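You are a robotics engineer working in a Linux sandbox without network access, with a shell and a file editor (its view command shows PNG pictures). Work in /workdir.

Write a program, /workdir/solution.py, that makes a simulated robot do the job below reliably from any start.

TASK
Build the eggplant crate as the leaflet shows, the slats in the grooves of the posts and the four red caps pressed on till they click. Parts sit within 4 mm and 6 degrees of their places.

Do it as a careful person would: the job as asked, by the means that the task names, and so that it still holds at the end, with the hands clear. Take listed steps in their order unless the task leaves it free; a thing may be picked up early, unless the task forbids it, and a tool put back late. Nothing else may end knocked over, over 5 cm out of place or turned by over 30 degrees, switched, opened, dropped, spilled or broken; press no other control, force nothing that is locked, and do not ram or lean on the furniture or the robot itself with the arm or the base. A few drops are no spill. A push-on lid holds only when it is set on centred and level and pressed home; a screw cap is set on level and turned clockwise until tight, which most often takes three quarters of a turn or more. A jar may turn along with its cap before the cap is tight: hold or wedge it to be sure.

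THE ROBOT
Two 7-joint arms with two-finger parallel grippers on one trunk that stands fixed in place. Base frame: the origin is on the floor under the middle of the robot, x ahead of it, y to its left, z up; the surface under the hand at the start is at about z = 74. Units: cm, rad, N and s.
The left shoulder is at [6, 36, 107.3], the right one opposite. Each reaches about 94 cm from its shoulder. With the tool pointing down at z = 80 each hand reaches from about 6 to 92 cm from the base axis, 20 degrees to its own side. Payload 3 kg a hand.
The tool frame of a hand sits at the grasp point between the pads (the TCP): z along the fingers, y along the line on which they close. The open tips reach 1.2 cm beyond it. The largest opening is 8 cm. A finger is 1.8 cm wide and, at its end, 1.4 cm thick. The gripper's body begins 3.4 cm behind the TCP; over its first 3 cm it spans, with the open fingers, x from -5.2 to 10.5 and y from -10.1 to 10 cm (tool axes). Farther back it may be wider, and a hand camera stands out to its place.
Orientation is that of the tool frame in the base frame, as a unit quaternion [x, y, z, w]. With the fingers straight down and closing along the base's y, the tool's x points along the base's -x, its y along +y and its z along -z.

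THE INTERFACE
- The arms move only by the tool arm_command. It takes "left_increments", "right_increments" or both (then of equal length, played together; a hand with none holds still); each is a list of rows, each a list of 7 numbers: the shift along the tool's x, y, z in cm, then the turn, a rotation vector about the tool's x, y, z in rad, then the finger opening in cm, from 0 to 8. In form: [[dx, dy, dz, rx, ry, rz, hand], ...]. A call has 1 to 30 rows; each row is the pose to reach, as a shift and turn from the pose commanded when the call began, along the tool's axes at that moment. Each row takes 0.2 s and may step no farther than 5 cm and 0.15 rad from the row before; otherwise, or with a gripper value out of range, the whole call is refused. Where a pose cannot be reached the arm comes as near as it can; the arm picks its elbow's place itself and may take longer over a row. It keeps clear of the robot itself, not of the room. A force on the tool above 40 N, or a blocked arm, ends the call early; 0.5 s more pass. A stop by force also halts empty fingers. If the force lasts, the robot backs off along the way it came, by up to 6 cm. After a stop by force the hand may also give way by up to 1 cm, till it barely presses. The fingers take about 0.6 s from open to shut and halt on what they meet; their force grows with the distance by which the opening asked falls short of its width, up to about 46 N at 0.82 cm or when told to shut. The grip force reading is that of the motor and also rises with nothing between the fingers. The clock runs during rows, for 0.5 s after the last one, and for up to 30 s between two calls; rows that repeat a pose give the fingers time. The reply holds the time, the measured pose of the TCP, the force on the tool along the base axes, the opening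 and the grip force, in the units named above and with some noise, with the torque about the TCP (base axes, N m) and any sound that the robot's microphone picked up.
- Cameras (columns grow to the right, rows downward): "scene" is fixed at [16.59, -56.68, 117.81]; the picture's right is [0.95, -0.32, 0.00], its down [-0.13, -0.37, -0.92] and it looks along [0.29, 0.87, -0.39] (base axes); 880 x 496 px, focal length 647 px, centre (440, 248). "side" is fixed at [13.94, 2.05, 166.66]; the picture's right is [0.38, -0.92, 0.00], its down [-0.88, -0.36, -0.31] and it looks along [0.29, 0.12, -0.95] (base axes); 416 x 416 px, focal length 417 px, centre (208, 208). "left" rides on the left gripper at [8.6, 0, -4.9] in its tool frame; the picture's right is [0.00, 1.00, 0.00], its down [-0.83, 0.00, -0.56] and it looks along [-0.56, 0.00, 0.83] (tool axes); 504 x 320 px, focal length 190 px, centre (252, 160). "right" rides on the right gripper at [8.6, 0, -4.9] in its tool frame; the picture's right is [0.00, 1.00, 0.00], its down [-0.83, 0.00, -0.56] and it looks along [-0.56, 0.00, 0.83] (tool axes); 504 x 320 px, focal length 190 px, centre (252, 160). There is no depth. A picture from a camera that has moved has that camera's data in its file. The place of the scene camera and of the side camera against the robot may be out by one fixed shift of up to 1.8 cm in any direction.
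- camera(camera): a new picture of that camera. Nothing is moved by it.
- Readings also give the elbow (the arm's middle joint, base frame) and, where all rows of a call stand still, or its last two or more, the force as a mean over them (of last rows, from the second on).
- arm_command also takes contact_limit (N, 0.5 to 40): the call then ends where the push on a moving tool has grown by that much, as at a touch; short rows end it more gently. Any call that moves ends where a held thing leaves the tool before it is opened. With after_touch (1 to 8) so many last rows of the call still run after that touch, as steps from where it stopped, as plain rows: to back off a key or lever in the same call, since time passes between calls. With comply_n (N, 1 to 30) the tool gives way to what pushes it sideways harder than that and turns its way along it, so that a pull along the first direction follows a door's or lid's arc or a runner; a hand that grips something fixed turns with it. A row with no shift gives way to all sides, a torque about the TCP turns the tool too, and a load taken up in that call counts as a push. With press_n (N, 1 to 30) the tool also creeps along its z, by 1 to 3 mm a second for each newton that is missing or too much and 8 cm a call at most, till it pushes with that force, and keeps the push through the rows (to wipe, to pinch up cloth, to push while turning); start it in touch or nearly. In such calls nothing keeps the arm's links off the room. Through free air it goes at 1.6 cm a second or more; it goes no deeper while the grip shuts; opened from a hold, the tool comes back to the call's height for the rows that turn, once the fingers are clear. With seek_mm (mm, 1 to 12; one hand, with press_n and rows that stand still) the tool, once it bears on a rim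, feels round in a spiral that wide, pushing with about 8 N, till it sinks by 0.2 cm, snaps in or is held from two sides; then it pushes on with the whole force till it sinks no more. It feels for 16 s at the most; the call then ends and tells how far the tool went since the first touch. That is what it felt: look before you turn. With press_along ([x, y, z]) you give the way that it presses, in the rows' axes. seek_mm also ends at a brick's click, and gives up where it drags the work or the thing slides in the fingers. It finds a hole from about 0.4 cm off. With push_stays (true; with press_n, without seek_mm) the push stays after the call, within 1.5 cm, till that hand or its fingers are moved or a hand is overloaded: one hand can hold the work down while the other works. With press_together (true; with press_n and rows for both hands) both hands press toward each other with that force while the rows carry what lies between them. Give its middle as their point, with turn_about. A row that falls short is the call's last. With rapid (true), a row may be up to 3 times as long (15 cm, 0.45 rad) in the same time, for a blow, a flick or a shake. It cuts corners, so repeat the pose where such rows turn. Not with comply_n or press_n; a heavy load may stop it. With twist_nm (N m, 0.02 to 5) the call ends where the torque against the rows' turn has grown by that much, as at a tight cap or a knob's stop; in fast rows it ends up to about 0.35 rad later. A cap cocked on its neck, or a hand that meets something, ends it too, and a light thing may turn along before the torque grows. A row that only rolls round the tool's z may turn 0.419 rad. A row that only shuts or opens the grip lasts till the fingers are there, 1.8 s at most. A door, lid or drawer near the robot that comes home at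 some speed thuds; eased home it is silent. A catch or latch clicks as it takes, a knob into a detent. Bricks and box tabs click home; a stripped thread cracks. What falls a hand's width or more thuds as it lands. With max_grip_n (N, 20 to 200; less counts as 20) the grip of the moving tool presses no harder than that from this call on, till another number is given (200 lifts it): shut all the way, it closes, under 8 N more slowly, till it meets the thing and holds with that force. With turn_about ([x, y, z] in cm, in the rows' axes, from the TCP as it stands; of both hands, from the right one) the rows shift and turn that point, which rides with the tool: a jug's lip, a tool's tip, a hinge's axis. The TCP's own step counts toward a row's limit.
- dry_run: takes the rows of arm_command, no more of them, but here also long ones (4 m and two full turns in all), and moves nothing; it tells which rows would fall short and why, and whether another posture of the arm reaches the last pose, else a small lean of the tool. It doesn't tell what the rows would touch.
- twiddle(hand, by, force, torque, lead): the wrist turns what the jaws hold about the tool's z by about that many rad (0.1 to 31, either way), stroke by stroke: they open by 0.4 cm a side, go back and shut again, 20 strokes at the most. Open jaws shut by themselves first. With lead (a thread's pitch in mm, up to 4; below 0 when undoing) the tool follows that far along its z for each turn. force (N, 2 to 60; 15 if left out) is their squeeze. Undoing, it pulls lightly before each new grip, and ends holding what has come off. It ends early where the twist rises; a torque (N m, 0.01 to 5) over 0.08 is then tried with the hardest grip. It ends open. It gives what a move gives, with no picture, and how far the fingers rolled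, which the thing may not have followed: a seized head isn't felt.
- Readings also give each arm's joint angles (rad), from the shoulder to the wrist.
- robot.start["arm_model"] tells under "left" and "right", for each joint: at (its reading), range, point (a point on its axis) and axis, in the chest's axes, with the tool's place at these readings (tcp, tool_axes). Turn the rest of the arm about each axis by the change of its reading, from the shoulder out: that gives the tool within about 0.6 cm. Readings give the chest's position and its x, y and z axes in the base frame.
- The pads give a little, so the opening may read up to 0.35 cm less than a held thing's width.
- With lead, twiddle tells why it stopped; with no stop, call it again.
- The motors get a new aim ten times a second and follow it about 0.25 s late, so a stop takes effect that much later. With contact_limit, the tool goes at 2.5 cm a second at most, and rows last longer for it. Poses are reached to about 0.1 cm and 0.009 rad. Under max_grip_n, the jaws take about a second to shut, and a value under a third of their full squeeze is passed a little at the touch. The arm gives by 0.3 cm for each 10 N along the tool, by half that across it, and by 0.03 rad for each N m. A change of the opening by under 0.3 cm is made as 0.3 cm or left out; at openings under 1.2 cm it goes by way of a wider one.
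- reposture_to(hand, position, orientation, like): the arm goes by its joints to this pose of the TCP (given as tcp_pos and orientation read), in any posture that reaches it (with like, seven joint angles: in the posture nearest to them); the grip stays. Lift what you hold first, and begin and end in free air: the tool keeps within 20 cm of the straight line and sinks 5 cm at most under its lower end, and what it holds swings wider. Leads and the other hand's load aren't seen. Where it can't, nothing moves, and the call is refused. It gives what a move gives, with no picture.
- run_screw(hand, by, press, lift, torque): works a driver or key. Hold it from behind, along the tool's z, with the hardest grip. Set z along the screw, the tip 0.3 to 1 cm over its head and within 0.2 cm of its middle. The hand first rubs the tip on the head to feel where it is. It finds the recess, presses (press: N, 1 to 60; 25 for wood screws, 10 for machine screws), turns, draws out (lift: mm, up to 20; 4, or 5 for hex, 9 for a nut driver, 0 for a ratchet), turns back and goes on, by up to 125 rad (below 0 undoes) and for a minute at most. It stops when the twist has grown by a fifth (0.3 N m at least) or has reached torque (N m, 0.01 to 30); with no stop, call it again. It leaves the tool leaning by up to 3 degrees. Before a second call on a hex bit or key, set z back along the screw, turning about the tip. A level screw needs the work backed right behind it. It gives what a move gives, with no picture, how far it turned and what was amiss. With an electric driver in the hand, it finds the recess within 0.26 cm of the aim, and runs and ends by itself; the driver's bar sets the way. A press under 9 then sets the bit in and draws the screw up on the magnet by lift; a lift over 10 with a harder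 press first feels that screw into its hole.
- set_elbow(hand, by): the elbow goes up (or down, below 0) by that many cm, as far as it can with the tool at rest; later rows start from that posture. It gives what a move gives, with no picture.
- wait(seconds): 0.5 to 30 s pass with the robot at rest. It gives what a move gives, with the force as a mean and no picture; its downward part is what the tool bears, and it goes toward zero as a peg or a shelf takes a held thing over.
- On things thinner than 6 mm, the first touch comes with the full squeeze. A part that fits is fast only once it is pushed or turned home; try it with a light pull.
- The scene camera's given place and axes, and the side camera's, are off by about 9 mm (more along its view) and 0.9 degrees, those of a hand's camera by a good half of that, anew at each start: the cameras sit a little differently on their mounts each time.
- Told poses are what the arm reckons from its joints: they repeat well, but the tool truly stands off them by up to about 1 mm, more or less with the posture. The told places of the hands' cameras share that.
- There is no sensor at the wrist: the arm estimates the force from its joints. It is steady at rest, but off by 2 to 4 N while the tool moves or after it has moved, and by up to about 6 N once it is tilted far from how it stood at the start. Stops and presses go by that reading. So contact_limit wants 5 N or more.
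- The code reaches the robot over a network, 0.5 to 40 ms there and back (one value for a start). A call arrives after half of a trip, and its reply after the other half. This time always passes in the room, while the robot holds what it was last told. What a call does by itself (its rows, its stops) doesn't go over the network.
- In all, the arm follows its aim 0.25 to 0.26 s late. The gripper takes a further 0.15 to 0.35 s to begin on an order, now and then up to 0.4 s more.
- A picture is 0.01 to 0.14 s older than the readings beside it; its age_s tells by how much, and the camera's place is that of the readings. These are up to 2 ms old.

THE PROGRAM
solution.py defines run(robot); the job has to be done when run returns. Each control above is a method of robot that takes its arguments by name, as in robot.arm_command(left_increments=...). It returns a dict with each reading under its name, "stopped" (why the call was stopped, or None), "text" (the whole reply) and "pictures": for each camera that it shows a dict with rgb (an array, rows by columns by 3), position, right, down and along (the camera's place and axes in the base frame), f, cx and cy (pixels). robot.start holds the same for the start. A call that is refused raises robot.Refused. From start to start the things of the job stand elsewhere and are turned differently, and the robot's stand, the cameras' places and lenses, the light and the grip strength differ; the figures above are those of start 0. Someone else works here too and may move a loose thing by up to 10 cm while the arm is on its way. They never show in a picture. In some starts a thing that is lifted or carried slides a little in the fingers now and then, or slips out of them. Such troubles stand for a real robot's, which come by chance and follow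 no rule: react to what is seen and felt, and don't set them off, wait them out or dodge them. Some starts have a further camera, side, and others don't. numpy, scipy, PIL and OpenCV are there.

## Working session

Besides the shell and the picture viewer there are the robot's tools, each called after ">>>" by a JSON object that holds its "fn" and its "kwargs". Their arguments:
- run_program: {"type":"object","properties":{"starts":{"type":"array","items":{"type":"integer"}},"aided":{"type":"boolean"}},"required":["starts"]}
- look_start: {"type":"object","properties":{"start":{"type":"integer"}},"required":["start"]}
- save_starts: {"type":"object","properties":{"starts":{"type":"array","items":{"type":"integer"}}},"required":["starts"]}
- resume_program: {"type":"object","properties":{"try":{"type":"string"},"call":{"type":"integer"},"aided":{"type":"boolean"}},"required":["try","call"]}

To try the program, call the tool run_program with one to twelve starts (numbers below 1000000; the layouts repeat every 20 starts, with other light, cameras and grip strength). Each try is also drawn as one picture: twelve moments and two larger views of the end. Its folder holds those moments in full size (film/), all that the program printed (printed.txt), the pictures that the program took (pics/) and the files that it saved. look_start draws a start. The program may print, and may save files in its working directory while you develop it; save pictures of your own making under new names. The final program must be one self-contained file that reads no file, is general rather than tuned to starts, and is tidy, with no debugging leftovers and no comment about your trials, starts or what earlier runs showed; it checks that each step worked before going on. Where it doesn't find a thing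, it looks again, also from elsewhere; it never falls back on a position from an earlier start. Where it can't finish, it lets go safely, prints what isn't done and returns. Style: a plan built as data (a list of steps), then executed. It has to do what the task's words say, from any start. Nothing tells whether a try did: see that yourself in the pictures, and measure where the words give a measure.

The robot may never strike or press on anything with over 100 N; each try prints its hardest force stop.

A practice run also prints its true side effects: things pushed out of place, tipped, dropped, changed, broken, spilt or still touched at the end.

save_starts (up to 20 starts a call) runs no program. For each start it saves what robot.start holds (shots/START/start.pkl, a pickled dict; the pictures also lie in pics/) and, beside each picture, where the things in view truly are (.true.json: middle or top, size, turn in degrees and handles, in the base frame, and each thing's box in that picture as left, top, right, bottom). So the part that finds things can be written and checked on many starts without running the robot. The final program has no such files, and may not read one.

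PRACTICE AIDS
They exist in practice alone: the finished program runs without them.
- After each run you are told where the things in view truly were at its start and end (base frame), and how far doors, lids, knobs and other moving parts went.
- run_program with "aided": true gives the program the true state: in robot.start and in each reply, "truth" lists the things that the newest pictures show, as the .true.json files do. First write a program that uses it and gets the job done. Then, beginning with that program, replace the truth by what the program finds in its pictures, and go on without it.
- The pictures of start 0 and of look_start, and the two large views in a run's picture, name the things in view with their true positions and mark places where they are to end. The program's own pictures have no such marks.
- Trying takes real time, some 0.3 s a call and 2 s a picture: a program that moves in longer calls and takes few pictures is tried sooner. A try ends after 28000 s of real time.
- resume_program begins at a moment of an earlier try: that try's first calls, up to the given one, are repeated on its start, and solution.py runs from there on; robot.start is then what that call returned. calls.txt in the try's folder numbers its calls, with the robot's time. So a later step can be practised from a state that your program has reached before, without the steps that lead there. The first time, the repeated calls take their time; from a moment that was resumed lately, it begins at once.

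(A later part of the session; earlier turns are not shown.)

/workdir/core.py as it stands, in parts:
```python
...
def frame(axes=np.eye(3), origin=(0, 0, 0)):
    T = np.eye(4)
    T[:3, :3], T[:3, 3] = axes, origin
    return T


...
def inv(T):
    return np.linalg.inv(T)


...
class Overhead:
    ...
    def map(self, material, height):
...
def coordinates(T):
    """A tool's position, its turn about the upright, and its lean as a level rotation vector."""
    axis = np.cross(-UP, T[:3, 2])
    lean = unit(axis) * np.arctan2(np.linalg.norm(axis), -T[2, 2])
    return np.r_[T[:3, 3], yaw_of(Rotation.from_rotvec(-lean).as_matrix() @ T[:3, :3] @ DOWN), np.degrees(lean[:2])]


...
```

>>> {"fn": "run_program", "kwargs": {"starts": [156,159,160,161,162,163,164,165,166,167,168,169], "aided": false}}

```text
start 156: the program ran to its end; ended at 1426 s after 718 calls; force stops 0; side effects: none; picture: runs/041_start156/film.png
truly, at the start (base frame, cm): crate floor middle [63.3, 18.9, 75.6], turned -89.0 degrees; corner post middle [51.5, 28.8, 80.1], turned -90.0 degrees; corner post middle [51.5, 23.4, 80.1], turned 0.0 degrees; corner post middle [51.5, 18.0, 80.1], turned -90.0 degrees; corner post middle [51.5, 12.6, 80.1], turned -180.0 degrees; long slat middle [64.5, 50.7, 77.0], turned 16.0 degrees; short slat middle [57.6, 1.3, 77.0], turned 34.0 degrees; long slat middle [65.5, 47.4, 77.0], turned 16.0 degrees; short slat middle [59.5, -1.6, 77.0], turned 34.0 degrees; long slat middle [66.4, 44.1, 77.0], turned 16.0 degrees; short slat middle [61.3, -4.4, 77.0], turned 34.0 degrees; long slat middle [67.4, 40.9, 77.0], turned 16.0 degrees; short slat middle [63.2, -7.2, 77.0], turned 34.0 degrees; divider middle [65.1, -10.1,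 78.9], turned 34.0 degrees; corner cap middle [50.2, 46.6, 74.8], turned 43.0 degrees; corner cap middle [45.1, 7.0, 74.8], turned 51.0 degrees
truly, at the end (base frame, cm): crate floor middle [63.5, 18.8, 75.6], turned -90.0 degrees; corner post middle [57.3, 28.2, 80.0], turned -90.0 degrees; corner post middle [57.4, 9.3, 80.0], turned 0.0 degrees; corner post middle [69.6, 28.3, 80.0], turned -179.0 degrees; corner post middle [69.8, 9.3, 80.0], turned 90.0 degrees; long slat middle [57.4, 18.7, 82.4], turned -90.0 degrees; short slat middle [63.6, 9.3, 82.4], turned 0.0 degrees; long slat middle [69.8, 18.7, 82.4], turned -90.0 degrees; short slat middle [63.5, 28.3, 78.0], turned 0.0 degrees; long slat middle [57.3, 18.7, 78.0], turned -90.0 degrees; short slat middle [63.5, 28.2, 82.4], turned 0.0 degrees; long slat middle [69.8, 18.8, 78.0], turned -90.0 degrees; short slat middle [63.6, 9.2, 78.0], turned -180.0 degrees; divider middle [63.6, 18.8, 79.9], turned 0.0 degrees; corner cap middle [57.4, 9.3, 85.6], turned 0.0 degrees; corner cap middle [57.3, 28.2, 85.6], turned 90.0 degrees
Mishap: the short slat slipped out of the fingers

start 159: the program ran to its end; ended at 883 s after 437 calls; force stops 0; side effects: none; picture: runs/041_start159/film.png
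truly, at the start (base frame, cm): crate floor middle [59.5, 15.0, 75.6], turned -88.0 degrees; corner post middle [46.5, 23.8, 80.1], turned -90.0 degrees; corner post middle [46.5, 18.4, 80.1], turned 0.0 degrees; corner post middle [46.5, 13.0, 80.1], turned -90.0 degrees; corner post middle [46.5, 7.6, 80.1], turned -180.0 degrees; long slat middle [53.2, 41.9, 77.0], turned -5.0 degrees; short slat middle [54.0, -4.8, 77.0], turned 0.0 degrees; long slat middle [52.9, 38.5, 77.0], turned -5.0 degrees; short slat middle [53.9, -8.2, 77.0], turned 0.0 degrees; long slat middle [52.6, 35.1, 77.0], turned -5.0 degrees; short slat middle [53.9, -11.6, 77.0], turned 0.0 degrees; long slat middle [52.3, 31.7, 77.0], turned -5.0 degrees; short slat middle [53.9, -15.0, 77.0], turned 0.0 degrees; divider middle [53.9, -18.4, 78.9], turned 0.0 degrees; corner cap middle [39.3, 28.8, 74.8], turned 166.0 degrees; corner cap middle [42.1, -4.7, 74.8], turned 127.0 degrees
truly, at the end (base frame, cm): crate floor middle [59.5, 15.0, 75.6], turned -89.0 degrees; corner post middle [53.1, 24.4, 80.0], turned -88.0 degrees; corner post middle [53.6, 5.3, 80.0], turned 1.0 degrees; corner post middle [65.5, 24.7, 80.0], turned -178.0 degrees; corner post middle [65.9, 5.6, 80.0], turned 91.0 degrees; long slat middle [65.7, 15.2, 78.0], turned -89.0 degrees; short slat middle [59.7, 5.5, 78.0], turned 1.0 degrees; long slat middle [53.3, 14.9, 78.0], turned -89.0 degrees; short slat middle [59.4, 24.6, 78.0], turned 1.0 degrees; long slat middle [53.3, 14.9, 82.4], turned -89.0 degrees; short slat middle [59.7, 5.4, 82.4], turned 1.0 degrees; long slat middle [65.7, 15.2, 82.4], turned -89.0 degrees; short slat middle [59.4, 24.6, 82.4], turned 1.0 degrees; divider middle [59.5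, 15.0, 79.9], turned 1.0 degrees; corner cap middle [53.6, 5.3, 85.6], turned -178.0 degrees; corner cap middle [65.9, 5.6, 85.6], turned 92.0 degrees

start 160: the program ran to its end; ended at 857 s after 409 calls; force stops 0; side effects: none; picture: runs/041_start160/film.png
truly, at the start (base frame, cm): crate floor middle [54.3, 16.7, 75.6], turned -86.0 degrees; corner post middle [36.4, 22.7, 80.1], turned -92.0 degrees; corner post middle [36.2, 17.3, 80.1], turned -2.0 degrees; corner post middle [36.1, 11.9, 80.1], turned -92.0 degrees; corner post middle [35.9, 6.5, 80.1], turned 178.0 degrees; long slat middle [45.6, 43.5, 77.0], turned -13.0 degrees; short slat middle [39.7, -1.2, 77.0], turned -5.0 degrees; long slat middle [44.8, 40.2, 77.0], turned -13.0 degrees; short slat middle [39.4, -4.6, 77.0], turned -5.0 degrees; long slat middle [44.0, 36.9, 77.0], turned -13.0 degrees; short slat middle [39.1, -8.0, 77.0], turned -5.0 degrees; long slat middle [43.3, 33.6, 77.0], turned -13.0 degrees; short slat middle [38.8, -11.3, 77.0], turned -5.0 degrees; divider middle [38.5, -14.7, 78.9], turned -5.0 degrees; corner cap middle [29.8, 19.1, 75.2], turned -141.0 degrees; corner cap middle [29.8, 34.9, 74.8], turned -82.0 degrees
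truly, at the end (base frame, cm): crate floor middle [54.4, 16.9, 75.6], turned -86.0 degrees; corner post middle [61.2, 7.7, 80.0], turned 94.0 degrees; corner post middle [48.8, 7.0, 80.0], turned 3.0 degrees; corner post middle [47.7, 25.9, 80.0], turned -86.0 degrees; corner post middle [60.0, 26.7, 80.0], turned -177.0 degrees; long slat middle [60.6, 17.3, 82.4], turned -86.0 degrees; short slat middle [53.8, 26.3, 78.0], turned 4.0 degrees; long slat middle [48.2, 16.5, 82.4], turned -87.0 degrees; short slat middle [55.0, 7.4, 78.0], turned 3.0 degrees; long slat middle [60.6, 17.3, 78.0], turned -86.0 degrees; short slat middle [53.8, 26.3, 82.4], turned 3.0 degrees; long slat middle [48.2, 16.5, 78.0], turned -87.0 degrees; short slat middle [55.1, 7.4, 82.4], turned 3.0 degrees; divider middle [54.5, 16.9, 79.9], turned 4.0 degrees; corner cap middle [60.0, 26.7, 85.6], turned -177.0 degrees; corner cap middle [48.8, 7.0, 85.6], turned -87.0 degrees

start 161: the program ran to its end; ended at 1421 s after 1159 calls; force stops 0; side effects: none; picture: runs/041_start161/film.png
truly, at the start (base frame, cm): crate floor middle [51.1, 14.4, 75.6], turned -89.0 degrees; corner post middle [38.2, 23.8, 80.1], turned -96.0 degrees; corner post middle [37.6, 18.4, 80.1], turned -6.0 degrees; corner post middle [37.1, 13.0, 80.1], turned -96.0 degrees; corner post middle [36.5, 7.7, 80.1], turned 174.0 degrees; long slat middle [47.9, 45.3, 77.0], turned 11.0 degrees; short slat middle [46.8, -1.6, 77.0], turned -4.0 degrees; long slat middle [48.5, 41.9, 77.0], turned 11.0 degrees; short slat middle [46.5, -5.0, 77.0], turned -4.0 degrees; long slat middle [49.2, 38.6, 77.0], turned 11.0 degrees; short slat middle [46.3, -8.3, 77.0], turned -4.0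 degrees; long slat middle [49.8, 35.3, 77.0], turned 11.0 degrees; short slat middle [46.0, -11.7, 77.0], turned -4.0 degrees; divider middle [45.8, -15.1, 78.9], turned -4.0 degrees; corner cap middle [33.7, 32.8, 74.8], turned 101.0 degrees; corner cap middle [29.5, 19.9, 75.2], turned -40.0 degrees
truly, at the end (base frame, cm): crate floor middle [51.0, 14.4, 75.6], turned -89.0 degrees; corner post middle [57.1, 24.1, 80.0], turned -180.0 degrees; corner post middle [45.0, 4.8, 80.0], turned 1.0 degrees; corner post middle [44.7, 23.9, 80.0], turned -89.0 degrees; corner post middle [57.4, 5.0, 80.0], turned 91.0 degrees; long slat middle [44.9, 14.3, 82.4], turned -89.0 degrees; short slat middle [51.2, 4.9, 78.0], turned 1.0 degrees; long slat middle [57.2, 14.5, 82.4], turned -89.0 degrees; short slat middle [50.9, 24.0, 78.0], turned 1.0 degrees; long slat middle [44.9, 14.2, 78.0], turned -89.0 degrees; short slat middle [50.8, 24.0, 82.4], turned -179.0 degrees; long slat middle [57.2, 14.5, 78.0], turned -89.0 degrees; short slat middle [51.2, 4.9, 82.4], turned -179.0 degrees; divider middle [51.1, 14.5, 79.9], turned 1.0 degrees; corner cap middle [33.7, 32.8, 74.8], turned 101.0 degrees; corner cap middle [57.4, 5.0, 85.6], turned 1.0 degrees
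Mishap: the short slat slipped out of the fingers
Mishap: the cap slipped out of the fingers
Mishap: the cap is not where it was
Mishap: the left hand stopped on its way
Mishap: the left hand stopped on its way
Mishap: the left hand stopped on its way
Mishap: the left hand stopped on its way
Mishap: the left hand stopped on its way
Mishap: the left hand stopped on its way
Mishap: the left hand stopped on its way
Mishap: the left hand stopped on its way
Not done: cap, cap

start 162: the program ran to its end; ended at 1025 s after 466 calls; force stops 0; side effects: none; picture: runs/041_start162/film.png
truly, at the start (base frame, cm): crate floor middle [56.0, 22.1, 75.6], turned -88.0 degrees; corner post middle [41.9, 29.2, 80.1], turned -91.0 degrees; corner post middle [41.8, 23.8, 80.1], turned -1.0 degrees; corner post middle [41.7, 18.4, 80.1], turned -91.0 degrees; corner post middle [41.7, 13.0, 80.1], turned 179.0 degrees; long slat middle [53.7, 50.9, 77.0], turned -4.0 degrees; short slat middle [49.1, 6.7, 77.0], turned 4.0 degrees; long slat middle [53.5, 47.5, 77.0], turned -4.0 degrees; short slat middle [49.3, 3.3, 77.0], turned 4.0 degrees; long slat middle [53.3, 44.1, 77.0], turned -4.0 degrees; short slat middle [49.6, -0.1, 77.0], turned 4.0 degrees; long slat middle [53.1, 40.7, 77.0], turned -4.0 degrees; short slat middle [49.8, -3.5, 77.0], turned 4.0 degrees; divider middle [50.0, -6.9, 78.9], turned 4.0 degrees; corner cap middle [34.3, 7.7, 74.8], turned -97.0 degrees; corner cap middle [36.2, 2.4, 74.8], turned 95.0 degrees
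truly, at the end (base frame, cm): crate floor middle [56.1, 22.1, 75.6], turned -88.0 degrees; corner post middle [62.7, 12.8, 80.0], turned 92.0 degrees; corner post middle [50.3, 12.4, 80.0], turned 2.0 degrees; corner post middle [49.6, 31.4, 80.0], turned -88.0 degrees; corner post middle [62.0, 31.8, 80.0], turned -178.0 degrees; long slat middle [62.3, 22.3, 82.4], turned -88.0 degrees; short slat middle [55.8, 31.7, 78.0], turned 1.0 degrees; long slat middle [49.9, 22.0, 82.4], turned -88.0 degrees; short slat middle [56.5, 12.6, 78.0], turned 2.0 degrees; long slat middle [62.3, 22.3, 78.0], turned -88.0 degrees; short slat middle [56.5, 12.6, 82.4], turned 2.0 degrees; long slat middle [49.9, 22.0, 78.0], turned -88.0 degrees; short slat middle [55.8, 31.6, 82.4], turned 1.0 degrees; divider middle [56.1, 22.1, 79.9], turned 2.0 degrees; corner cap middle [50.3, 12.4, 85.6], turned -88.0 degrees; corner cap middle [62.0, 31.8, 85.6], turned 93.0 degrees
Mishap: the post slipped out of the fingers

start 163: the program ran to its end; ended at 1274 s after 658 calls; force stops 0; side effects: none; picture: runs/041_start163/film.png
truly, at the start (base frame, cm): crate floor middle [58.2, 21.5, 75.6], turned -87.0 degrees; corner post middle [42.0, 29.8, 80.1], turned -79.0 degrees; corner post middle [43.0, 24.5, 80.1], turned 11.0 degrees; corner post middle [44.0, 19.2, 80.1], turned -79.0 degrees; corner post middle [45.0, 13.9, 80.1], turned -169.0 degrees; long slat middle [49.4, 50.7, 77.0], turned 23.0 degrees; short slat middle [49.4, 4.4, 77.0], turned 9.0 degrees; long slat middle [50.8, 47.6, 77.0], turned 23.0 degrees; short slat middle [50.0, 1.0, 77.0], turned 9.0 degrees; long slat middle [52.1, 44.5, 77.0], turned 23.0 degrees; short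 slat middle [50.5, -2.3, 77.0], turned 9.0 degrees; long slat middle [53.4, 41.3, 77.0], turned 23.0 degrees; short slat middle [51.1, -5.7, 77.0], turned 9.0 degrees; divider middle [51.6, -9.0, 78.9], turned 9.0 degrees; corner cap middle [36.3, 39.9, 74.8], turned 145.0 degrees; corner cap middle [39.1, -2.5, 74.8], turned -55.0 degrees
truly, at the end (base frame, cm): crate floor middle [58.6, 22.1, 75.6], turned -88.0 degrees; corner post middle [65.2, 12.8, 80.0], turned 92.0 degrees; corner post middle [52.8, 12.4, 80.0], turned 2.0 degrees; corner post middle [52.1, 31.4, 80.0], turned -88.0 degrees; corner post middle [64.5, 31.8, 80.0], turned -177.0 degrees; long slat middle [64.9, 22.3, 82.4], turned -88.0 degrees; short slat middle [58.4, 31.5, 78.0], turned 2.0 degrees; long slat middle [64.9, 22.4, 78.0], turned -88.0 degrees; short slat middle [59.1, 12.5, 78.0], turned 2.0 degrees; long slat middle [52.5, 21.8, 82.4], turned -88.0 degrees; short slat middle [58.3, 31.6, 82.4], turned 2.0 degrees; long slat middle [52.5, 21.8, 78.0], turned -88.0 degrees; short slat middle [59.1, 12.5, 82.4], turned 2.0 degrees; divider middle [58.8, 22.1, 79.9], turned 2.0 degrees; corner cap middle [65.2, 12.8, 85.6], turned 92.0 degrees; corner cap middle [64.5, 31.8, 85.6], turned -87.0 degrees
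Mishap: no divider can be brought to its place
Mishap: the divider is not where it was

start 164: the program ran to its end; ended at 999 s after 483 calls; force stops 0; side effects: none; picture: runs/041_start164/film.png
truly, at the start (base frame, cm): crate floor middle [51.0, 14.3, 75.6], turned -92.0 degrees; corner post middle [36.9, 22.4, 80.1], turned -88.0 degrees; corner post middle [37.1, 17.0, 80.1], turned 2.0 degrees; corner post middle [37.2, 11.6, 80.1], turned -88.0 degrees; corner post middle [37.4, 6.2, 80.1], turned -178.0 degrees; long slat middle [53.8, 41.7, 77.0], turned -16.0 degrees; short slat middle [54.2, -4.8, 77.0], turned -6.0 degrees; long slat middle [52.8, 38.5, 77.0], turned -16.0 degrees; short slat middle [53.8, -8.2, 77.0], turned -6.0 degrees; long slat middle [51.9, 35.2, 77.0], turned -16.0 degrees; short slat middle [53.5, -11.6, 77.0], turned -6.0 degrees; long slat middle [50.9, 31.9, 77.0], turned -16.0 degrees; short slat middle [53.1, -14.9, 77.0], turned -6.0 degrees; divider middle [52.7, -18.3, 78.9], turned -6.0 degrees; corner cap middle [36.4, 43.7, 74.8], turned 88.0 degrees; corner cap middle [37.1, 36.9, 74.8], turned -112.0 degrees
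truly, at the end (base frame, cm): crate floor middle [51.3, 14.2, 75.6], turned -92.0 degrees; corner post middle [57.8, 23.6, 80.0], turned 178.0 degrees; corner post middle [44.8, 4.9, 80.0], turned -2.0 degrees; corner post middle [45.4, 23.9, 80.0], turned -92.0 degrees; corner post middle [57.2, 4.5, 80.0], turned 88.0 degrees; long slat middle [57.5, 14.0, 78.0], turned -92.0 degrees; short slat middle [51.1, 4.7, 78.0], turned -2.0 degrees; long slat middle [45.1, 14.3, 82.4], turned -92.0 degrees; short slat middle [51.7, 23.7, 78.0], turned -2.0 degrees; long slat middle [57.5, 14.0, 82.4], turned -92.0 degrees; short slat middle [51.0, 4.7, 82.4], turned -2.0 degrees; long slat middle [45.1, 14.3, 78.0], turned -92.0 degrees; short slat middle [51.7, 23.7, 82.4], turned -2.0 degrees; divider middle [51.4, 14.2, 79.9], turned -2.0 degrees; corner cap middle [45.4, 23.9, 85.6], turned 89.0 degrees; corner cap middle [44.8, 4.9, 85.6], turned -92.0 degrees
Mishap: the cap did not click

start 165: the program ran to its end; ended at 1286 s after 694 calls; force stops 0; side effects: none; picture: runs/041_start165/film.png
truly, at the start (base frame, cm): crate floor middle [53.1, 20.0, 75.6], turned -88.0 degrees; corner post middle [40.2, 28.4, 80.1], turned -90.0 degrees; corner post middle [40.2, 23.0, 80.1], turned 0.0 degrees; corner post middle [40.2, 17.6, 80.1], turned -90.0 degrees; corner post middle [40.3, 12.2, 80.1], turned -180.0 degrees; long slat middle [51.1, 50.0, 77.0], turned 8.0 degrees; short slat middle [54.3, 4.7, 77.0], turned 1.0 degrees; long slat middle [51.6, 46.6, 77.0], turned 8.0 degrees; short slat middle [54.4, 1.3, 77.0], turned 1.0 degrees; long slat middle [52.0, 43.2, 77.0], turned 8.0 degrees; short slat middle [54.4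, -2.1, 77.0], turned 1.0 degrees; long slat middle [52.5, 39.9, 77.0], turned 8.0 degrees; short slat middle [54.5, -5.5, 77.0], turned 1.0 degrees; divider middle [54.5, -8.9, 78.9], turned 1.0 degrees; corner cap middle [32.7, 22.7, 75.2], turned 94.0 degrees; corner cap middle [38.1, 48.7, 74.8], turned -164.0 degrees
truly, at the end (base frame, cm): crate floor middle [53.2, 20.5, 75.6], turned -89.0 degrees; corner post middle [46.8, 29.9, 80.0], turned -89.0 degrees; corner post middle [59.6, 11.1, 80.0], turned 91.0 degrees; corner post middle [47.2, 10.9, 80.0], turned 1.0 degrees; corner post middle [59.2, 30.1, 80.0], turned -179.0 degrees; long slat middle [47.1, 20.5, 82.4], turned -89.0 degrees; short slat middle [53.5, 11.0, 78.0], turned 1.0 degrees; long slat middle [59.4, 20.7, 82.4], turned -89.0 degrees; short slat middle [53.1, 30.1, 78.0], turned 1.0 degrees; long slat middle [47.1, 20.5, 78.0], turned -89.0 degrees; short slat middle [53.1, 30.1, 82.4], turned -179.0 degrees; long slat middle [59.5, 20.7, 78.0], turned -89.0 degrees; short slat middle [53.5, 11.0, 82.4], turned -179.0 degrees; divider middle [53.3, 20.5, 79.9], turned 1.0 degrees; corner cap middle [59.2, 30.1, 85.6], turned 91.0 degrees; corner cap middle [38.1, 48.7, 74.8], turned -164.0 degrees
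Mishap: the left hand has no free way
Mishap: the left hand has no free way
Mishap: the left hand has no free way
Mishap: the left hand has no free way
Mishap: the left hand has no free way
Mishap: the left hand has no free way
Mishap: the left hand has no free way
Mishap: the left hand has no free way
Mishap: the left hand has no free way
Mishap: the left hand has no free way
Not done: cap

start 166: the program ran to its end; ended at 896 s after 429 calls; force stops 1, the hardest at 40 N; side effects: none; picture: runs/041_start166/film.png
truly, at the start (base frame, cm): crate floor middle [53.4, 14.6, 75.6], turned -84.0 degrees; corner post middle [38.0, 23.9, 80.1], turned -93.0 degrees; corner post middle [37.7, 18.5, 80.1], turned -3.0 degrees; corner post middle [37.5, 13.1, 80.1], turned -93.0 degrees; corner post middle [37.2, 7.7, 80.1], turned 177.0 degrees; long slat middle [50.8, 44.9, 77.0], turned -8.0 degrees; short slat middle [48.3, -4.7, 77.0], turned 25.0 degrees; long slat middle [50.3, 41.5, 77.0], turned -8.0 degrees; short slat middle [49.7, -7.7, 77.0], turned 25.0 degrees; long slat middle [49.9, 38.2, 77.0], turned -8.0 degrees; short slat middle [51.2, -10.8, 77.0], turned 25.0 degrees; long slat middle [49.4, 34.8, 77.0], turned -8.0 degrees; short slat middle [52.6, -13.9, 77.0], turned 25.0 degrees; divider middle [54.1, -17.0, 78.9], turned 25.0 degrees; corner cap middle [33.6, 36.0, 74.8], turned 34.0 degrees; corner cap middle [29.1, 14.7, 75.1], turned -6.0 degrees
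truly, at the end (base frame, cm): crate floor middle [53.7, 14.7, 75.6], turned -84.0 degrees; corner post middle [60.8, 5.8, 80.0], turned 96.0 degrees; corner post middle [48.5, 4.6, 80.0], turned 6.0 degrees; corner post middle [46.6, 23.5, 80.0], turned -84.0 degrees; corner post middle [58.9, 24.7, 80.0], turned -174.0 degrees; long slat middle [59.9, 15.3, 82.4], turned -84.0 degrees; short slat middle [52.8, 24.1, 78.0], turned 6.0 degrees; long slat middle [59.9, 15.3, 78.0], turned -84.0 degrees; short slat middle [54.7, 5.2, 78.0], turned 5.0 degrees; long slat middle [47.6, 14.0, 78.0], turned -84.0 degrees; short slat middle [52.8, 24.1, 82.4], turned 5.0 degrees; long slat middle [47.6, 14.0, 82.4], turned -84.0 degrees; short slat middle [54.7, 5.2, 82.4], turned 6.0 degrees; divider middle [53.7, 14.6, 79.9], turned 6.0 degrees; corner cap middle [48.5, 4.6, 85.6], turned 5.0 degrees; corner cap middle [60.8, 5.8, 85.6], turned 5.0 degrees

start 167: the program ran to its end; ended at 1038 s after 531 calls; force stops 0; side effects: none; picture: runs/041_start167/film.png
truly, at the start (base frame, cm): crate floor middle [52.2, 19.3, 75.6], turned 178.0 degrees; corner post middle [36.5, 23.8, 80.1], turned -90.0 degrees; corner post middle [36.5, 18.4, 80.1], turned 0.0 degrees; corner post middle [36.5, 13.0, 80.1], turned -90.0 degrees; corner post middle [36.5, 7.6, 80.1], turned -180.0 degrees; long slat middle [43.8, 42.1, 77.0], turned -1.0 degrees; short slat middle [51.4, -2.0, 77.0], turned -2.0 degrees; long slat middle [43.7, 38.7, 77.0], turned -1.0 degrees; short slat middle [51.3, -5.4, 77.0], turned -2.0 degrees; long slat middle [43.7, 35.3, 77.0], turned -1.0 degrees; short slat middle [51.2, -8.8, 77.0], turned -2.0 degrees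; long slat middle [43.7, 31.9, 77.0], turned -1.0 degrees; short slat middle [51.1, -12.2, 77.0], turned -2.0 degrees; divider middle [51.0, -15.6, 78.9], turned -2.0 degrees; corner cap middle [32.5, 48.1, 74.8], turned -174.0 degrees; corner cap middle [30.7, 34.7, 74.8], turned -12.0 degrees
truly, at the end (base frame, cm): crate floor middle [52.0, 19.4, 75.6], turned 178.0 degrees; corner post middle [42.7, 25.8, 80.0], turned -92.0 degrees; corner post middle [61.7, 25.2, 80.0], turned 178.0 degrees; corner post middle [42.3, 13.4, 80.0], turned -2.0 degrees; corner post middle [61.3, 12.9, 80.0], turned 88.0 degrees; long slat middle [52.2, 25.6, 78.0], turned -2.0 degrees; short slat middle [42.4, 19.7, 78.0], turned -92.0 degrees; long slat middle [51.8, 13.2, 78.0], turned -2.0 degrees; short slat middle [61.5, 19.1, 78.0], turned 88.0 degrees; long slat middle [52.1, 25.6, 82.4], turned -2.0 degrees; short slat middle [42.4, 19.7, 82.4], turned -92.0 degrees; long slat middle [51.7, 13.2, 82.4], turned -2.0 degrees; short slat middle [61.5, 19.1, 82.4], turned 88.0 degrees; divider middle [51.9, 19.3, 79.9], turned 88.0 degrees; corner cap middle [61.7, 25.2, 85.6], turned 178.0 degrees; corner cap middle [61.3, 12.9, 85.6], turned -2.0 degrees
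Mishap: the long slat slipped out of the fingers

start 168: the program ran to its end; ended at 1201 s after 805 calls; force stops 0; side effects: none; picture: runs/041_start168/film.png
truly, at the start (base frame, cm): crate floor middle [72.6, 14.5, 75.6], turned -88.0 degrees; corner post middle [56.0, 23.9, 80.1], turned -94.0 degrees; corner post middle [55.7, 18.5, 80.1], turned -4.0 degrees; corner post middle [55.3, 13.1, 80.1], turned -94.0 degrees; corner post middle [55.0, 7.8, 80.1], turned 176.0 degrees; long slat middle [65.8, 41.4, 77.0], turned 1.0 degrees; short slat middle [74.8, -0.7, 77.0], turned -7.0 degrees; long slat middle [65.9, 38.0, 77.0], turned 1.0 degrees; short slat middle [74.4, -4.0, 77.0], turned -7.0 degrees; long slat middle [65.9, 34.6, 77.0], turned 1.0 degrees; short slat middle [74.0, -7.4, 77.0], turned -7.0 degrees; long slat middle [66.0, 31.2, 77.0], turned 1.0 degrees; short slat middle [73.6, -10.8, 77.0], turned -7.0 degrees; divider middle [73.2, -14.2, 78.9], turned -7.0 degrees; corner cap middle [76.6, 48.4, 74.8], turned -167.0 degrees; corner cap middle [50.5, 6.8, 75.2], turned 97.0 degrees
truly, at the end (base frame, cm): crate floor middle [73.1, 14.6, 75.6], turned -88.0 degrees; corner post middle [66.6, 23.8, 80.0], turned -87.0 degrees; corner post middle [67.3, 4.9, 80.0], turned 2.0 degrees; corner post middle [79.7, 5.3, 80.0], turned 92.0 degrees; corner post middle [79.0, 24.3, 80.0], turned -178.0 degrees; long slat middle [67.0, 14.4, 78.0], turned -88.0 degrees; short slat middle [72.8, 24.1, 78.0], turned 2.0 degrees; long slat middle [79.4, 14.9, 78.0], turned -88.0 degrees; short slat middle [73.5, 5.2, 78.0], turned 2.0 degrees; long slat middle [67.0, 14.4, 82.4], turned -88.0 degrees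; short slat middle [73.5, 5.2, 82.4], turned 2.0 degrees; long slat middle [79.3, 14.8, 82.4], turned -88.0 degrees; short slat middle [72.8, 24.1, 82.4], turned 2.0 degrees; divider middle [73.2, 14.6, 79.9], turned 2.0 degrees; corner cap middle [79.7, 5.3, 85.6], turned 2.0 degrees; corner cap middle [67.3, 4.9, 85.6], turned 92.0 degrees
Mishap: the short slat slipped out of the fingers
Mishap: the short slat slipped out of the fingers

start 169: the program ran to its end; ended at 1087 s after 537 calls; force stops 0; side effects: none; picture: runs/041_start169/film.png
truly, at the start (base frame, cm): crate floor middle [69.6, 24.8, 75.6], turned -97.0 degrees; corner post middle [52.1, 33.5, 80.1], turned -90.0 degrees; corner post middle [52.2, 28.1, 80.1], turned 0.0 degrees; corner post middle [52.2, 22.7, 80.1], turned -90.0 degrees; corner post middle [52.2, 17.3, 80.1], turned -180.0 degrees; long slat middle [60.0, 55.5, 77.0], turned 7.0 degrees; short slat middle [56.7, 9.7, 77.0], turned 0.0 degrees; long slat middle [60.4, 52.1, 77.0], turned 7.0 degrees; short slat middle [56.7, 6.3, 77.0], turned 0.0 degrees; long slat middle [60.8, 48.8, 77.0], turned 7.0 degrees; short slat middle [56.7, 2.9, 77.0], turned 0.0 degrees; long slat middle [61.2, 45.4, 77.0], turned 7.0 degrees; short slat middle [56.7, -0.5, 77.0], turned 0.0 degrees; divider middle [56.7, -3.9, 78.9], turned 0.0 degrees; corner cap middle [44.6, 46.5, 74.8], turned 55.0 degrees; corner cap middle [45.1, 32.4, 75.2], turned 38.0 degrees
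truly, at the end (base frame, cm): crate floor middle [69.9, 24.7, 75.6], turned -97.0 degrees; corner post middle [64.9, 34.8, 80.0], turned -96.0 degrees; corner post middle [62.7, 16.0, 80.0], turned -7.0 degrees; corner post middle [77.2, 33.4, 80.0], turned 173.0 degrees; corner post middle [75.0, 14.5, 80.0], turned 83.0 degrees; long slat middle [63.8, 25.4, 82.4], turned -97.0 degrees; short slat middle [68.8, 15.2, 78.0], turned -7.0 degrees; long slat middle [76.1, 23.9, 78.0], turned -97.0 degrees; short slat middle [71.1, 34.1, 78.0], turned -7.0 degrees; long slat middle [76.1, 24.0, 82.4], turned -97.0 degrees; short slat middle [71.1, 34.1, 82.4], turned -7.0 degrees; long slat middle [63.8, 25.4, 78.0], turned -97.0 degrees; short slat middle [68.8, 15.2, 82.4], turned -7.0 degrees; divider middle [70.0, 24.6, 79.9], turned -6.0 degrees; corner cap middle [77.2, 33.4, 85.6], turned 84.0 degrees; corner cap middle [64.9, 34.8, 85.6], turned -7.0 degrees
Mishap: the short slat slipped out of the fingers
```

View /workdir/runs/041_start161/film.png

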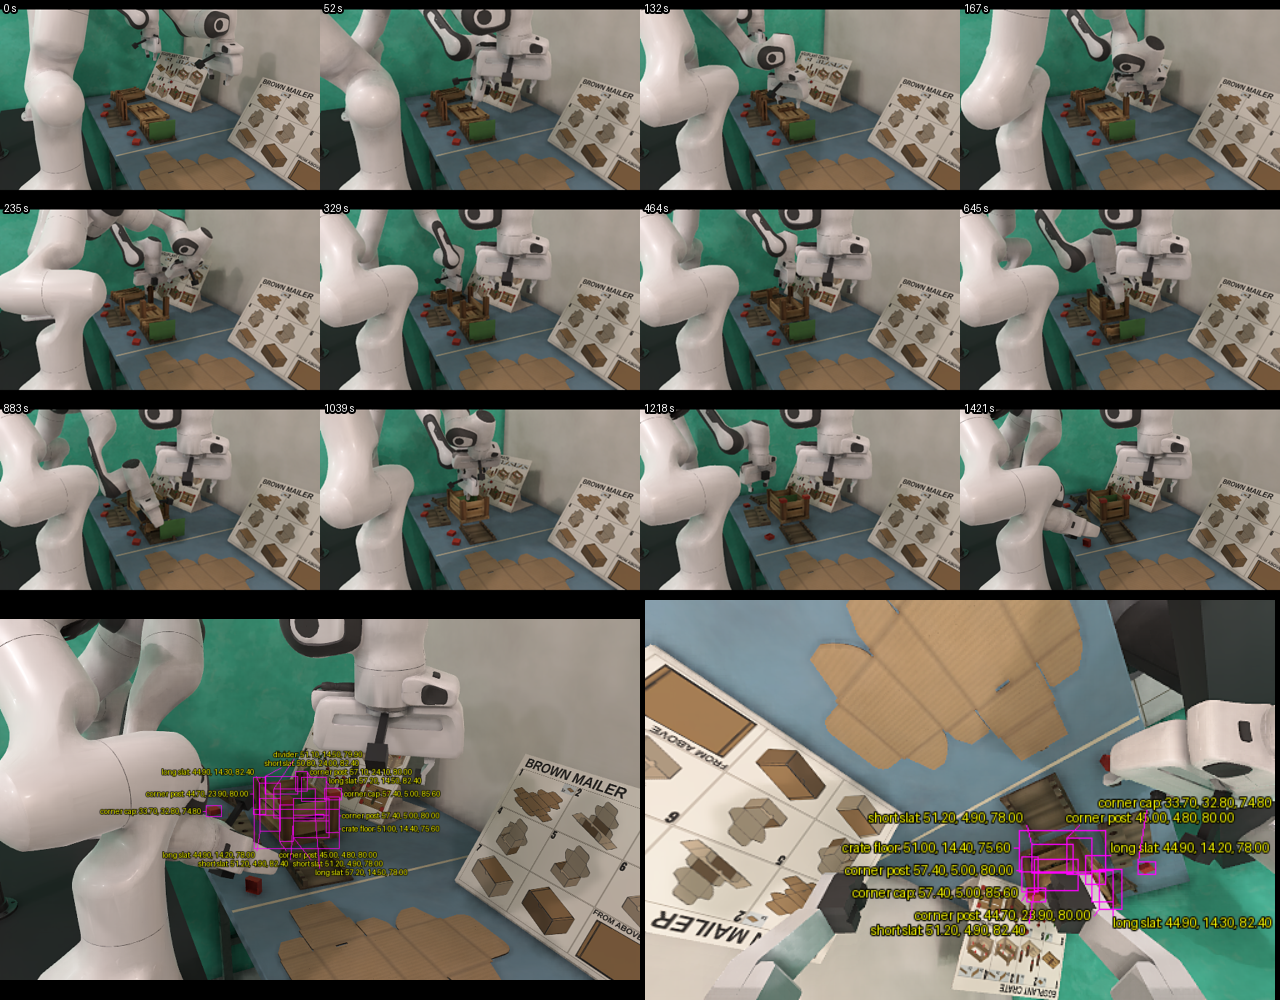

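```bash
cd /workdir && ls runs/041_start161 && head -c 1200 runs/041_start161/calls.txt && echo ... && wc runs/041_start161/calls.txt runs/041_start165/calls.txt && cat hooks.py | head -150 | cut -c1-220
```

```text
calls.txt
film
film.png
pics
printed.txt
solution.py
1 2.6 s arm_command
2 4.8 s arm_command
3 4.8 s camera
4 6.8 s arm_command
5 6.9 s camera
6 19.8 s dry_run
7 23.2 s arm_command
8 23.2 s camera
9 23.4 s dry_run
10 27.6 s arm_command
11 27.6 s camera
12 27.8 s dry_run
13 34.4 s arm_command
14 34.4 s camera
15 34.7 s dry_run
16 37.6 s arm_command
17 37.7 s camera
18 37.9 s dry_run
19 42.8 s arm_command
20 42.9 s camera
21 43.1 s dry_run
22 46.6 s arm_command
23 46.7 s camera
24 46.9 s dry_run
25 51.5 s arm_command
26 51.6 s camera
27 52.0 s dry_run
28 55.4 s arm_command
29 55.4 s camera
30 85.5 s dry_run
31 88.7 s arm_command
32 88.9 s dry_run
33 92.9 s arm_command
34 92.9 s camera
35 93.2 s dry_run
36 98.8 s arm_command
37 98.8 s camera
38 99.1 s dry_run
39 100.6 s arm_command
40 102.7 s reposture_to
41 104.4 s reposture_to
42 105.6 s reposture_to
43 106.7 s reposture_to
44 106.8 s dry_run
45 111.0 s arm_command
46 111.0 s camera
47 132.2 s arm_command
48 136.2 s arm_command
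49 136.8 s dry_run
50 141.8 s arm_command
51 141.8 s camera
52 145.4 s arm_command
53 147.4 s arm_command
54 149.3 s arm_command
55 149.5 s dry_run
56 153.7 s arm_command
57 153.8 s dry_run
58 157.8 s arm_command
59 157.9 s camera
60 158.0 s camera
61 160.0 s a...
 1159  4636 25124 runs/041_start161/calls.txt
  694  2776 15128 runs/041_start165/calls.txt
 1853  7412 40252 total
# ---- development hooks
import pickle, time, traceback, io, zlib
LOG=open('log.txt','w')
def say(*a):
    print(*a,file=LOG,flush=True)
def P(T): 
    import warnings
    with warnings.catch_warnings():
        warnings.simplefilter('ignore');a=Rotation.from_matrix(T[:3,:3]).as_euler('ZYX',degrees=True)
    return '(%.2f %.2f %.2f|%.1f %.1f %.1f)'%(*T[:3,3],*a)
def D(T):
    d=untwist(T);return '[%.2f %.2f %.2f|%.1f %.1f %.1f]'%(*d[:3],*np.degrees(d[3:]))
class Recorder:
    def __init__(s,robot): s.robot=robot;s.start=robot.start;s.tape=[];s.Refused=getattr(robot,'Refused',Exception)
    def __getattr__(s,name):
        def call(**kw):
            drop=name=='arm_command' and ARMED[0] is not None and 'left_increments' in kw
            if drop:
                rows=kw['left_increments'];k=min(ARMED[0],len(rows)-3);ARMED[0]=None;rows=[list(x) for x in rows[:k+3]]
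                for x in rows[k:]: x[6]=JOB[0].left.width+0.45
                kw=dict(kw,left_increments=rows)
            r=getattr(s.robot,name)(**kw)
            if drop: r=dict(r,text=r['text']+'\nINJECTED: the held thing left the tool',left_grip_width=r['left_grip_width'])
            s.tape.append((name,kw,r));return r
        return call
REC=[None];ARMED=[None];DROPS=dict(p={},most=0,salt=0);RNG=[None]
_follow=Arm.follow
def follow(self,poses,opening):
    if self.load and self.side=='left' and DROPS['most']>0 and len(poses)>10 and not JOB[0].__dict__.get('tidying') and RNG[0].random()<DROPS['p'].get(self.load.kind,0):
        DROPS['most']-=1;ARMED[0]=1+int(RNG[0].exponential(3.5)) if RNG[0].random()<0.85 else int(RNG[0].random()*len(poses));say('NOTE drop',self.load.kind,'row',ARMED[0],'of',len(poses))
    return _follow(self,poses,opening)
Arm.follow=follow
_move=Arm.move
def move(self,poses,opening=None,**kw):
    ok=_move(self,poses,opening,**kw);r=self.reply;s=self.side
    extra=[l for l in r['text'].split('\n') if not l.startswith(('left_','right_','chest','clock','left joints','right joints','hardest','stops so','truth'))]
    say('  #%d %s'%(len(REC[0].tape),s[0]),P(frame(self.pose[:3,:3]@DOWN,self.pose[:3,3])),'err',np.round(self.pose[:3,3]-poses[-1][:3,3],2).tolist(),'w',self.width,'F',r.get(s+'_mean force',r[s+'_ft_force']),'ey %.0f'%r
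    return ok
Arm.move=move
_swing=Arm.swing
def swing(self,tool,postures):
    j=self.joints
    try: _swing(self,tool,postures)
    finally: say('  #%d swing'%len(REC[0].tape),self.side,len(postures),j[:3].round(1).tolist(),'->',self.joints[:3].round(1).tolist(),'ey %.0f'%self.elbow[1],'NOTE leant'*('leant' in self.reply['text']))
Arm.swing=swing
_fit=fit
def fit(views,groups,scenery,reaches=(4,3,2,2),lens=None,far=0):
    _fit(views,groups,scenery,reaches,lens,far)
    if QUIET[0]: return
    for g in groups:
        say('     fit #%d'%len(REC[0].tape),g.things[0].kind,len(g.things),'v%d'%len(views),P(g.things[0].pose),'d',D(inv(g.origin)@g.pivot),'sup %.2f %.0f'%support(views,g.things,scenery),'lens '+D(lens.error) if lens e
QUIET=[False]
_best=Job.best_of
def best_of(self,views,thing,poses,*a,**k):
    QUIET[0]=True;r=_best(self,views,thing,poses,*a,**k);QUIET[0]=False
    say('     best',thing[0].kind,P(thing[0].pose),'d',D(inv(poses[0])@thing[0].pose),'%.2f'%r);return r
Job.best_of=best_of
_choose=Job.choose
def choose(self,parts,seats,any_grip=False):
    t=time.time();r=_choose(self,parts,seats,any_grip);self.tidying=any_grip
    if r[1] is None: say('   NOTE choose: none' if any_grip else '   choose: none',[(p.kind,P(p.pose)) for p in parts if any_grip]);return r
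    g=r[2];say('   NOTE'*any_grip+'   choose %.1f'%r[0],r.seat.name,'w%.1f'%g.width,'rough'*int(not g.firm),'shallow'*int(g.shallow),r[1].kind,P(r[1].pose),'at',np.round(coordinates(r[1].pose@g.approach),0).astype(int).t
Job.choose=choose
def wrap_step(name):
    f=getattr(Job,name)
    def g(self,*a,**k):
        if name=='survey' and self.surveyed or name=='fit_part' and a[0].name in self.seated: return
        say('==',name,*[getattr(x,'name',getattr(x,'kind','')) for x in a],'#%d'%len(REC[0].tape),'t %.0f'%(time.time()-T0));JOB[0]=self
        n=[i for i,s in enumerate(PLAN0) if s[0]==name and s==(name,*a)]
        if n and n[0] not in STEP: STEP.append(n[0]);dump_state(self,('/tmp/' if type(REC[0].robot).__name__=='Fake' else '')+'state_%02d_call%d.pkl'%(n[0],len(REC[0].tape)+CALL0))
        try:
            r=f(self,*a,**k)
            if name=='take_stock':
                dump_state(self,'stock_call%d.pkl'%(len(REC[0].tape)+CALL0));say('   NOTE stock: missing',self.missing(),'astray',[(p.kind,p.middle.round(1).tolist(),round(lean_of(p.pose))) for p in self.parts if self.as
            return r
        except Trouble as e: say('!! Trouble in',name,e);raise
    setattr(Job,name,g)
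STEP=[];CALL0=0;RESUME=None;REREAD=False
class PK(pickle.Pickler):
    def persistent_id(s,o):
        if isinstance(o,type) and o.__name__ in ('Thing','Arm','Lens','Chain','Job','Seat','Group','Vice'): return ('c',o.__name__)
        if isinstance(o,Shape): return ('s',[k for k in SHAPES if SHAPES[k] is o][0])
        if isinstance(o,Recorder): return ('r',0)
        if isinstance(o,View): return ('n',0)
class UP_(pickle.Unpickler):
    def persistent_load(s,p): return globals()[p[1]] if p[0]=='c' else SHAPES[p[1]] if p[0]=='s' else REC[0] if p[0]=='r' else None
def dump_state(job,name):
    with open(name,'wb') as f: PK(f).dump(job)
def load_state(name):
    with open(name,'rb') as f: return UP_(f).load()
NAMES={'floor':'crate floor','post':'corner post','cap':'corner cap'}
_look=Arm.look
def look(self):
    v=_look(self);r=REC[0].tape[-1][2];j=JOB[0];tr=r.get('truth') if isinstance(r,dict) else None
    if j:
        T=j.things();SNAPS[len(REC[0].tape)]=dict(side=self.side,lens=self.lens.error.copy(),width=self.width,hold=j.left.hold.copy(),load=T.index(j.left.load) if j.left.load else None,other=(self.other.pose,self.other.w
    if tr and j and any(t.kind=='cap' for t in j.parts):
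        out=[]
        for t in (tr['things'] if isinstance(tr,dict) else tr):
            c=[x for x in j.things() if NAMES.get(x.kind,x.kind)==t['name']]
            if not c: continue
            x=min(c,key=lambda x:np.linalg.norm(x.middle-t['centre']));d=np.array(t['centre'])-x.middle
            if x is j.left.load and self is j.left: out.append('LOAD d%s tilt %s/%.1f'%(np.round(d@v.tool[:3,:3],2).tolist(),t['tilt'],lean_of(x.pose)))
            elif np.linalg.norm(d)>0.45 and x not in (j.left.load,j.right.load) and all(np.linalg.norm(np.subtract(t['centre'],o))>0.5 for o in TOLD): TOLD.append(t['centre']);out.append('OFF %s %s d%s tilt %s'%(t['name'
        if out: say('     truth #%d'%len(REC[0].tape),'; '.join(out))
    return v
Arm.look=look
SNAPS={};TOLD=[];PLAN0=list(PLAN);NEW={};JOB=[None];T0=time.time()
for n in {s[0] for s in PLAN}|{'take_stock','drag','unbuild','shift_rack','pull_away','shift_divider','slide','recover','hand_over'}: wrap_step(n)
_run=run
def run(robot):
    REC[0]=rec=Recorder(robot);RNG[0]=np.random.default_rng((int(np.sum(robot.start['pictures']['left']['rgb'][::7,::7])) if (robot.start.get('pictures') or {}).get('left') else 0)+DROPS['salt'])
    if RESUME:
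        import base64
        job=UP_(io.BytesIO(zlib.decompress(base64.b64decode(RESUME[1])))).load()
        job.left.chain.wall=job.right.chain.wall=job.wall;Lens.cast=0.0
        for a in (job.left,job.right): a.came_from=a.__dict__.get('came_from',a.pose)
        job.homes=job.homes or {job.fixtures[k]:job.fixtures[k].pose for k in('long rack','short rack')}
        if REREAD:
            for a in (job.left,job.right): a.load=None;a.read(robot.start);a.aim=a.came_from=a.pose;a.opening=min(a.width,8);a.trail=[]
            job.right.trail=[PARKED];job.unsure=True
        def init(self,robot):
            self.__dict__.update({**dict(unsure=False,edge=44,asides=itertools.cycle((0,-1,1)),surveyed=True,level=TABLE),**job.__dict__})
        Job.__init__=init
    try: _run(rec)
    except Exception as e:
        say(traceback.format_exc());print('FAILED',repr(e)[:200])
    finally:
        if type(robot).__name__!='Fake':
            def lean(r): return {**r,'pictures':{c:{k:v for k,v in p.items() if k!='rgb'} for c,p in r['pictures'].items()}} if isinstance(r,dict) and r.get('pictures') else r
            with open('tape.pkl','wb') as f: pickle.dump((lean(robot.start),[(n,k,lean(r)) for n,k,r in rec.tape]),f)
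            with open('snaps.pkl','wb') as f: pickle.dump(SNAPS,f)
        print('time %.0f'%(time.time()-T0))
```

```bash
cd /workdir && cat > poses.py <<'EOF'
"""poses.py RUN_start from to: the left tool's pose at each picture of a clean run"""
import sys,glob,json,numpy as np,core as c
d='runs/'+sys.argv[1];a,b=map(int,sys.argv[2:4])
for f in sorted(glob.glob(d+'/pics/*.json'),key=lambda f:int(f.split('/')[-1].split('_')[0])):
    k=int(f.split('/')[-1].split('_')[0])
    if a<=k<=b and '.true' not in f:
        j=json.load(open(f));T=c.frame(np.array([j['right'],j['down'],j['along']]).T,j['position'])@c.inv(c.MOUNT)
        print(k,f.split('_')[-1][0],np.round(c.coordinates(T)).astype(int).tolist(),end='; ')
EOF
ls runs/041_start161/pics | tail -5; cat $(ls runs/041_start161/pics/*.json | tail -1) | head -c 600; echo
python - <<'EOF'
import itertools
for r,a in (('041_start161',600),('041_start165',400)):
    L=[l.split() for l in open('/workdir/runs/%s/calls.txt'%r)]
    out=[]
    for k,g in itertools.groupby(L[a:],key=lambda l:l[3]):
        g=list(g);out.append('%s%s%s'%(g[0][0],{'arm_command':'A','camera':'c','dry_run':'d','reposture_to':'R'}.get(k,k),'x%d'%len(g) if len(g)>1 else '')+('@%s'%g[-1][1].split('.')[0] if k=='arm_command' else ''))
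    print(r,' '.join(out)[-2200:]);print()
EOF
```

```text
989_right.png
995_left.json
995_left.png
996_right.json
996_right.png
{"position": [46.51, -11.2, 100.2], "right": [-0.9859, 0.1674, 0.0004], "down": [0.0601, 0.3522, 0.934], "along": [0.1562, 0.9208, -0.3574], "f": 189.6, "cx": 252.0, "cy": 160.0, "age_s": 0.028}
041_start161  691dx9 700A@767 701R 702dx10 712A@775 713c 714d 715A@779 716c 717d 718A@783 719c 720A@785 721R 722d 723Ax2@794 725c 726d 727A@797 728Rx2 730d 731A@805 732c 733d 734A@816 735Rx2 737d 738A@822 739c 740d 741A@827 742c 743d 744A@833 745c 746d 747A@837 748c 749A@839 750R 751dx2 753A@846 754c 755d 756A@847 757R 758d 759A@853 760c 761d 762A@858 763c 764d 765A@862 766c 767d 768A@866 769c 770d 771A@871 772R 773d 774A@875 775c 776Ax3@882 779d 780A@885 781R 782dx17 799A@890 800R 801dx18 819A@898 820R 821d 822A@905 823d 824A@907 825R 826d 827A@912 828cx2 830Ax5@925 835cx2 837A@930 838d 839A@932 840Rx2 842dx9 851A@937 852R 853dx10 863A@943 864R 865d 866A@951 867c 868Ax3@958 871d 872A@960 873R 874dx17 891A@965 892R 893dx18 911A@976 912R 913d 914A@983 915dx2 917A@988 918cx2 920Ax5@1002 925cx2 927A@1007 928d 929A@1011 930c 931Ax3@1018 934d 935Ax2@1025 937R 938d 939A@1030 940cx2 942Ax4@1043 946cx2 948A@1048 949d 950A@1053 951c 952Ax5@1065 957c 958d 959A@1072 960c 961Ax3@1079 964d 965A@1085 966d 967A@1089 968cx2 970Ax5@1103 975c 976Ax2@1108 978d 979A@1111 980c 981d 982A@1115 983c 984d 985A@1121 986c 987d 988A@1125 989c 990d 991A@1129 992c 993d 994Ax2@1137 996c 997d 998A@1140 999c 1000d 1001A@1152 1002c 1003Ax3@1160 1006d 1007A@1164 1008dx2 1010A@1168 1011cx2 1013Ax5@1183 1018c 1019A@1187 1020d 1021A@1191 1022c 1023Ax3@1199 1026d 1027Ax2@1203 1029d 1030A@1207 1031c 1032d 1033A@1212 1034c 1035d 1036A@1217 1037c 1038d 1039A@1221 1040c 1041d 1042A@1226 1043c 1044d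 1045Ax2@1234 1047c 1048d 1049A@1237 1050c 1051d 1052A@1256 1053c 1054d 1055A@1260 1056c 1057d 1058A@1266 1059c 1060d 1061A@1269 1062c 1063d 1064A@1274 1065c 1066d 1067A@1288 1068c 1069A@1290 1070d 1071Ax2@1298 1073c 1074d 1075A@1302 1076c 1077d 1078A@1308 1079c 1080d 1081A@1312 1082c 1083d 1084A@1316 1085c 1086d 1087Ax2@1325 1089c 1090d 1091A@1328 1092c 1093d 1094A@1336 1095c 1096d 1097A@1340 1098c 1099d 1100A@1346 1101c 1102d 1103A@1350 1104c 1105d 1106A@1354 1107c 1108d 1109A@1370 1110c 1111Ax3@1378 1114d 1115A@1382 1116d 1117A@1387 1118cx2 1120Ax6@1398 1126d 1127Ax3@1401 1130d 1131Ax3@1404 1134d 1135Ax3@1406 1138d 1139Ax3@1409 1142d 1143Ax3@1411 1146d 1147Ax3@1414 1150d 1151Ax3@1417 1154d 1155Ax2@1418 1157d 1158Ax2@1420

041_start165 401c 402Ax5@753 407c 408d 409A@761 410c 411Ax3@768 414d 415A@774 416d 417A@775 418R 419d 420A@780 421cx2 423Ax5@793 428c 429Ax2@799 431d 432Ax2@807 434c 435d 436A@811 437c 438d 439A@817 440c 441d 442A@821 443c 444d 445A@825 446c 447d 448Ax2@833 450c 451d 452A@836 453c 454d 455A@844 456c 457Ax3@851 460d 461A@856 462d 463A@860 464cx2 466Ax5@874 471c 472A@877 473d 474A@881 475c 476Ax3@888 479d 480A@893 481d 482A@899 483cx2 485Ax5@911 490c 491A@916 492d 493A@922 494R 495A@926 496d 497A@930 498c 499d 500A@934 501c 502d 503A@940 504c 505d 506A@943 507c 508d 509A@949 510c 511d 512A@952 513c 514d 515A@962 516R 517A@966 518d 519A@969 520c 521d 522A@973 523c 524d 525A@979 526c 527d 528A@983 529c 530d 531A@989 532c 533d 534A@992 535c 536d 537A@1001 538R 539A@1005 540d 541A@1008 542c 543d 544A@1012 545c 546d 547A@1018 548c 549d 550A@1022 551c 552d 553A@1028 554c 555d 556A@1031 557c 558d 559A@1038 560R 561A@1042 562d 563A@1046 564c 565d 566A@1050 567c 568d 569A@1056 570c 571d 572A@1060 573c 574d 575A@1066 576c 577d 578A@1068 579c 580d 581A@1077 582R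 583A@1082 584d 585A@1085 586c 587d 588A@1090 589c 590d 591A@1095 592c 593d 594A@1099 595c 596d 597A@1105 598c 599d 600A@1108 601c 602d 603A@1117 604R 605A@1122 606d 607A@1126 608c 609d 610A@1130 611c 612d 613A@1135 614c 615d 616A@1139 617c 618d 619A@1145 620c 621d 622A@1148 623c 624d 625A@1156 626R 627A@1160 628d 629A@1164 630c 631d 632A@1168 633c 634d 635A@1174 636c 637d 638A@1178 639c 640d 641A@1184 642c 643d 644A@1186 645c 646d 647A@1196 648R 649A@1201 650d 651A@1204 652c 653d 654A@1209 655c 656d 657A@1214 658c 659d 660A@1218 661c 662d 663A@1224 664c 665d 666A@1227 667c 668d 669A@1238 670R 671A@1242 672d 673A@1246 674c 675d 676A@1250 677c 678d 679A@1256 680c 681d 682A@1259 683c 684d 685A@1265 686c 687d 688A@1268 689c 690d 691A@1278 692R 693d 694A@1285
```

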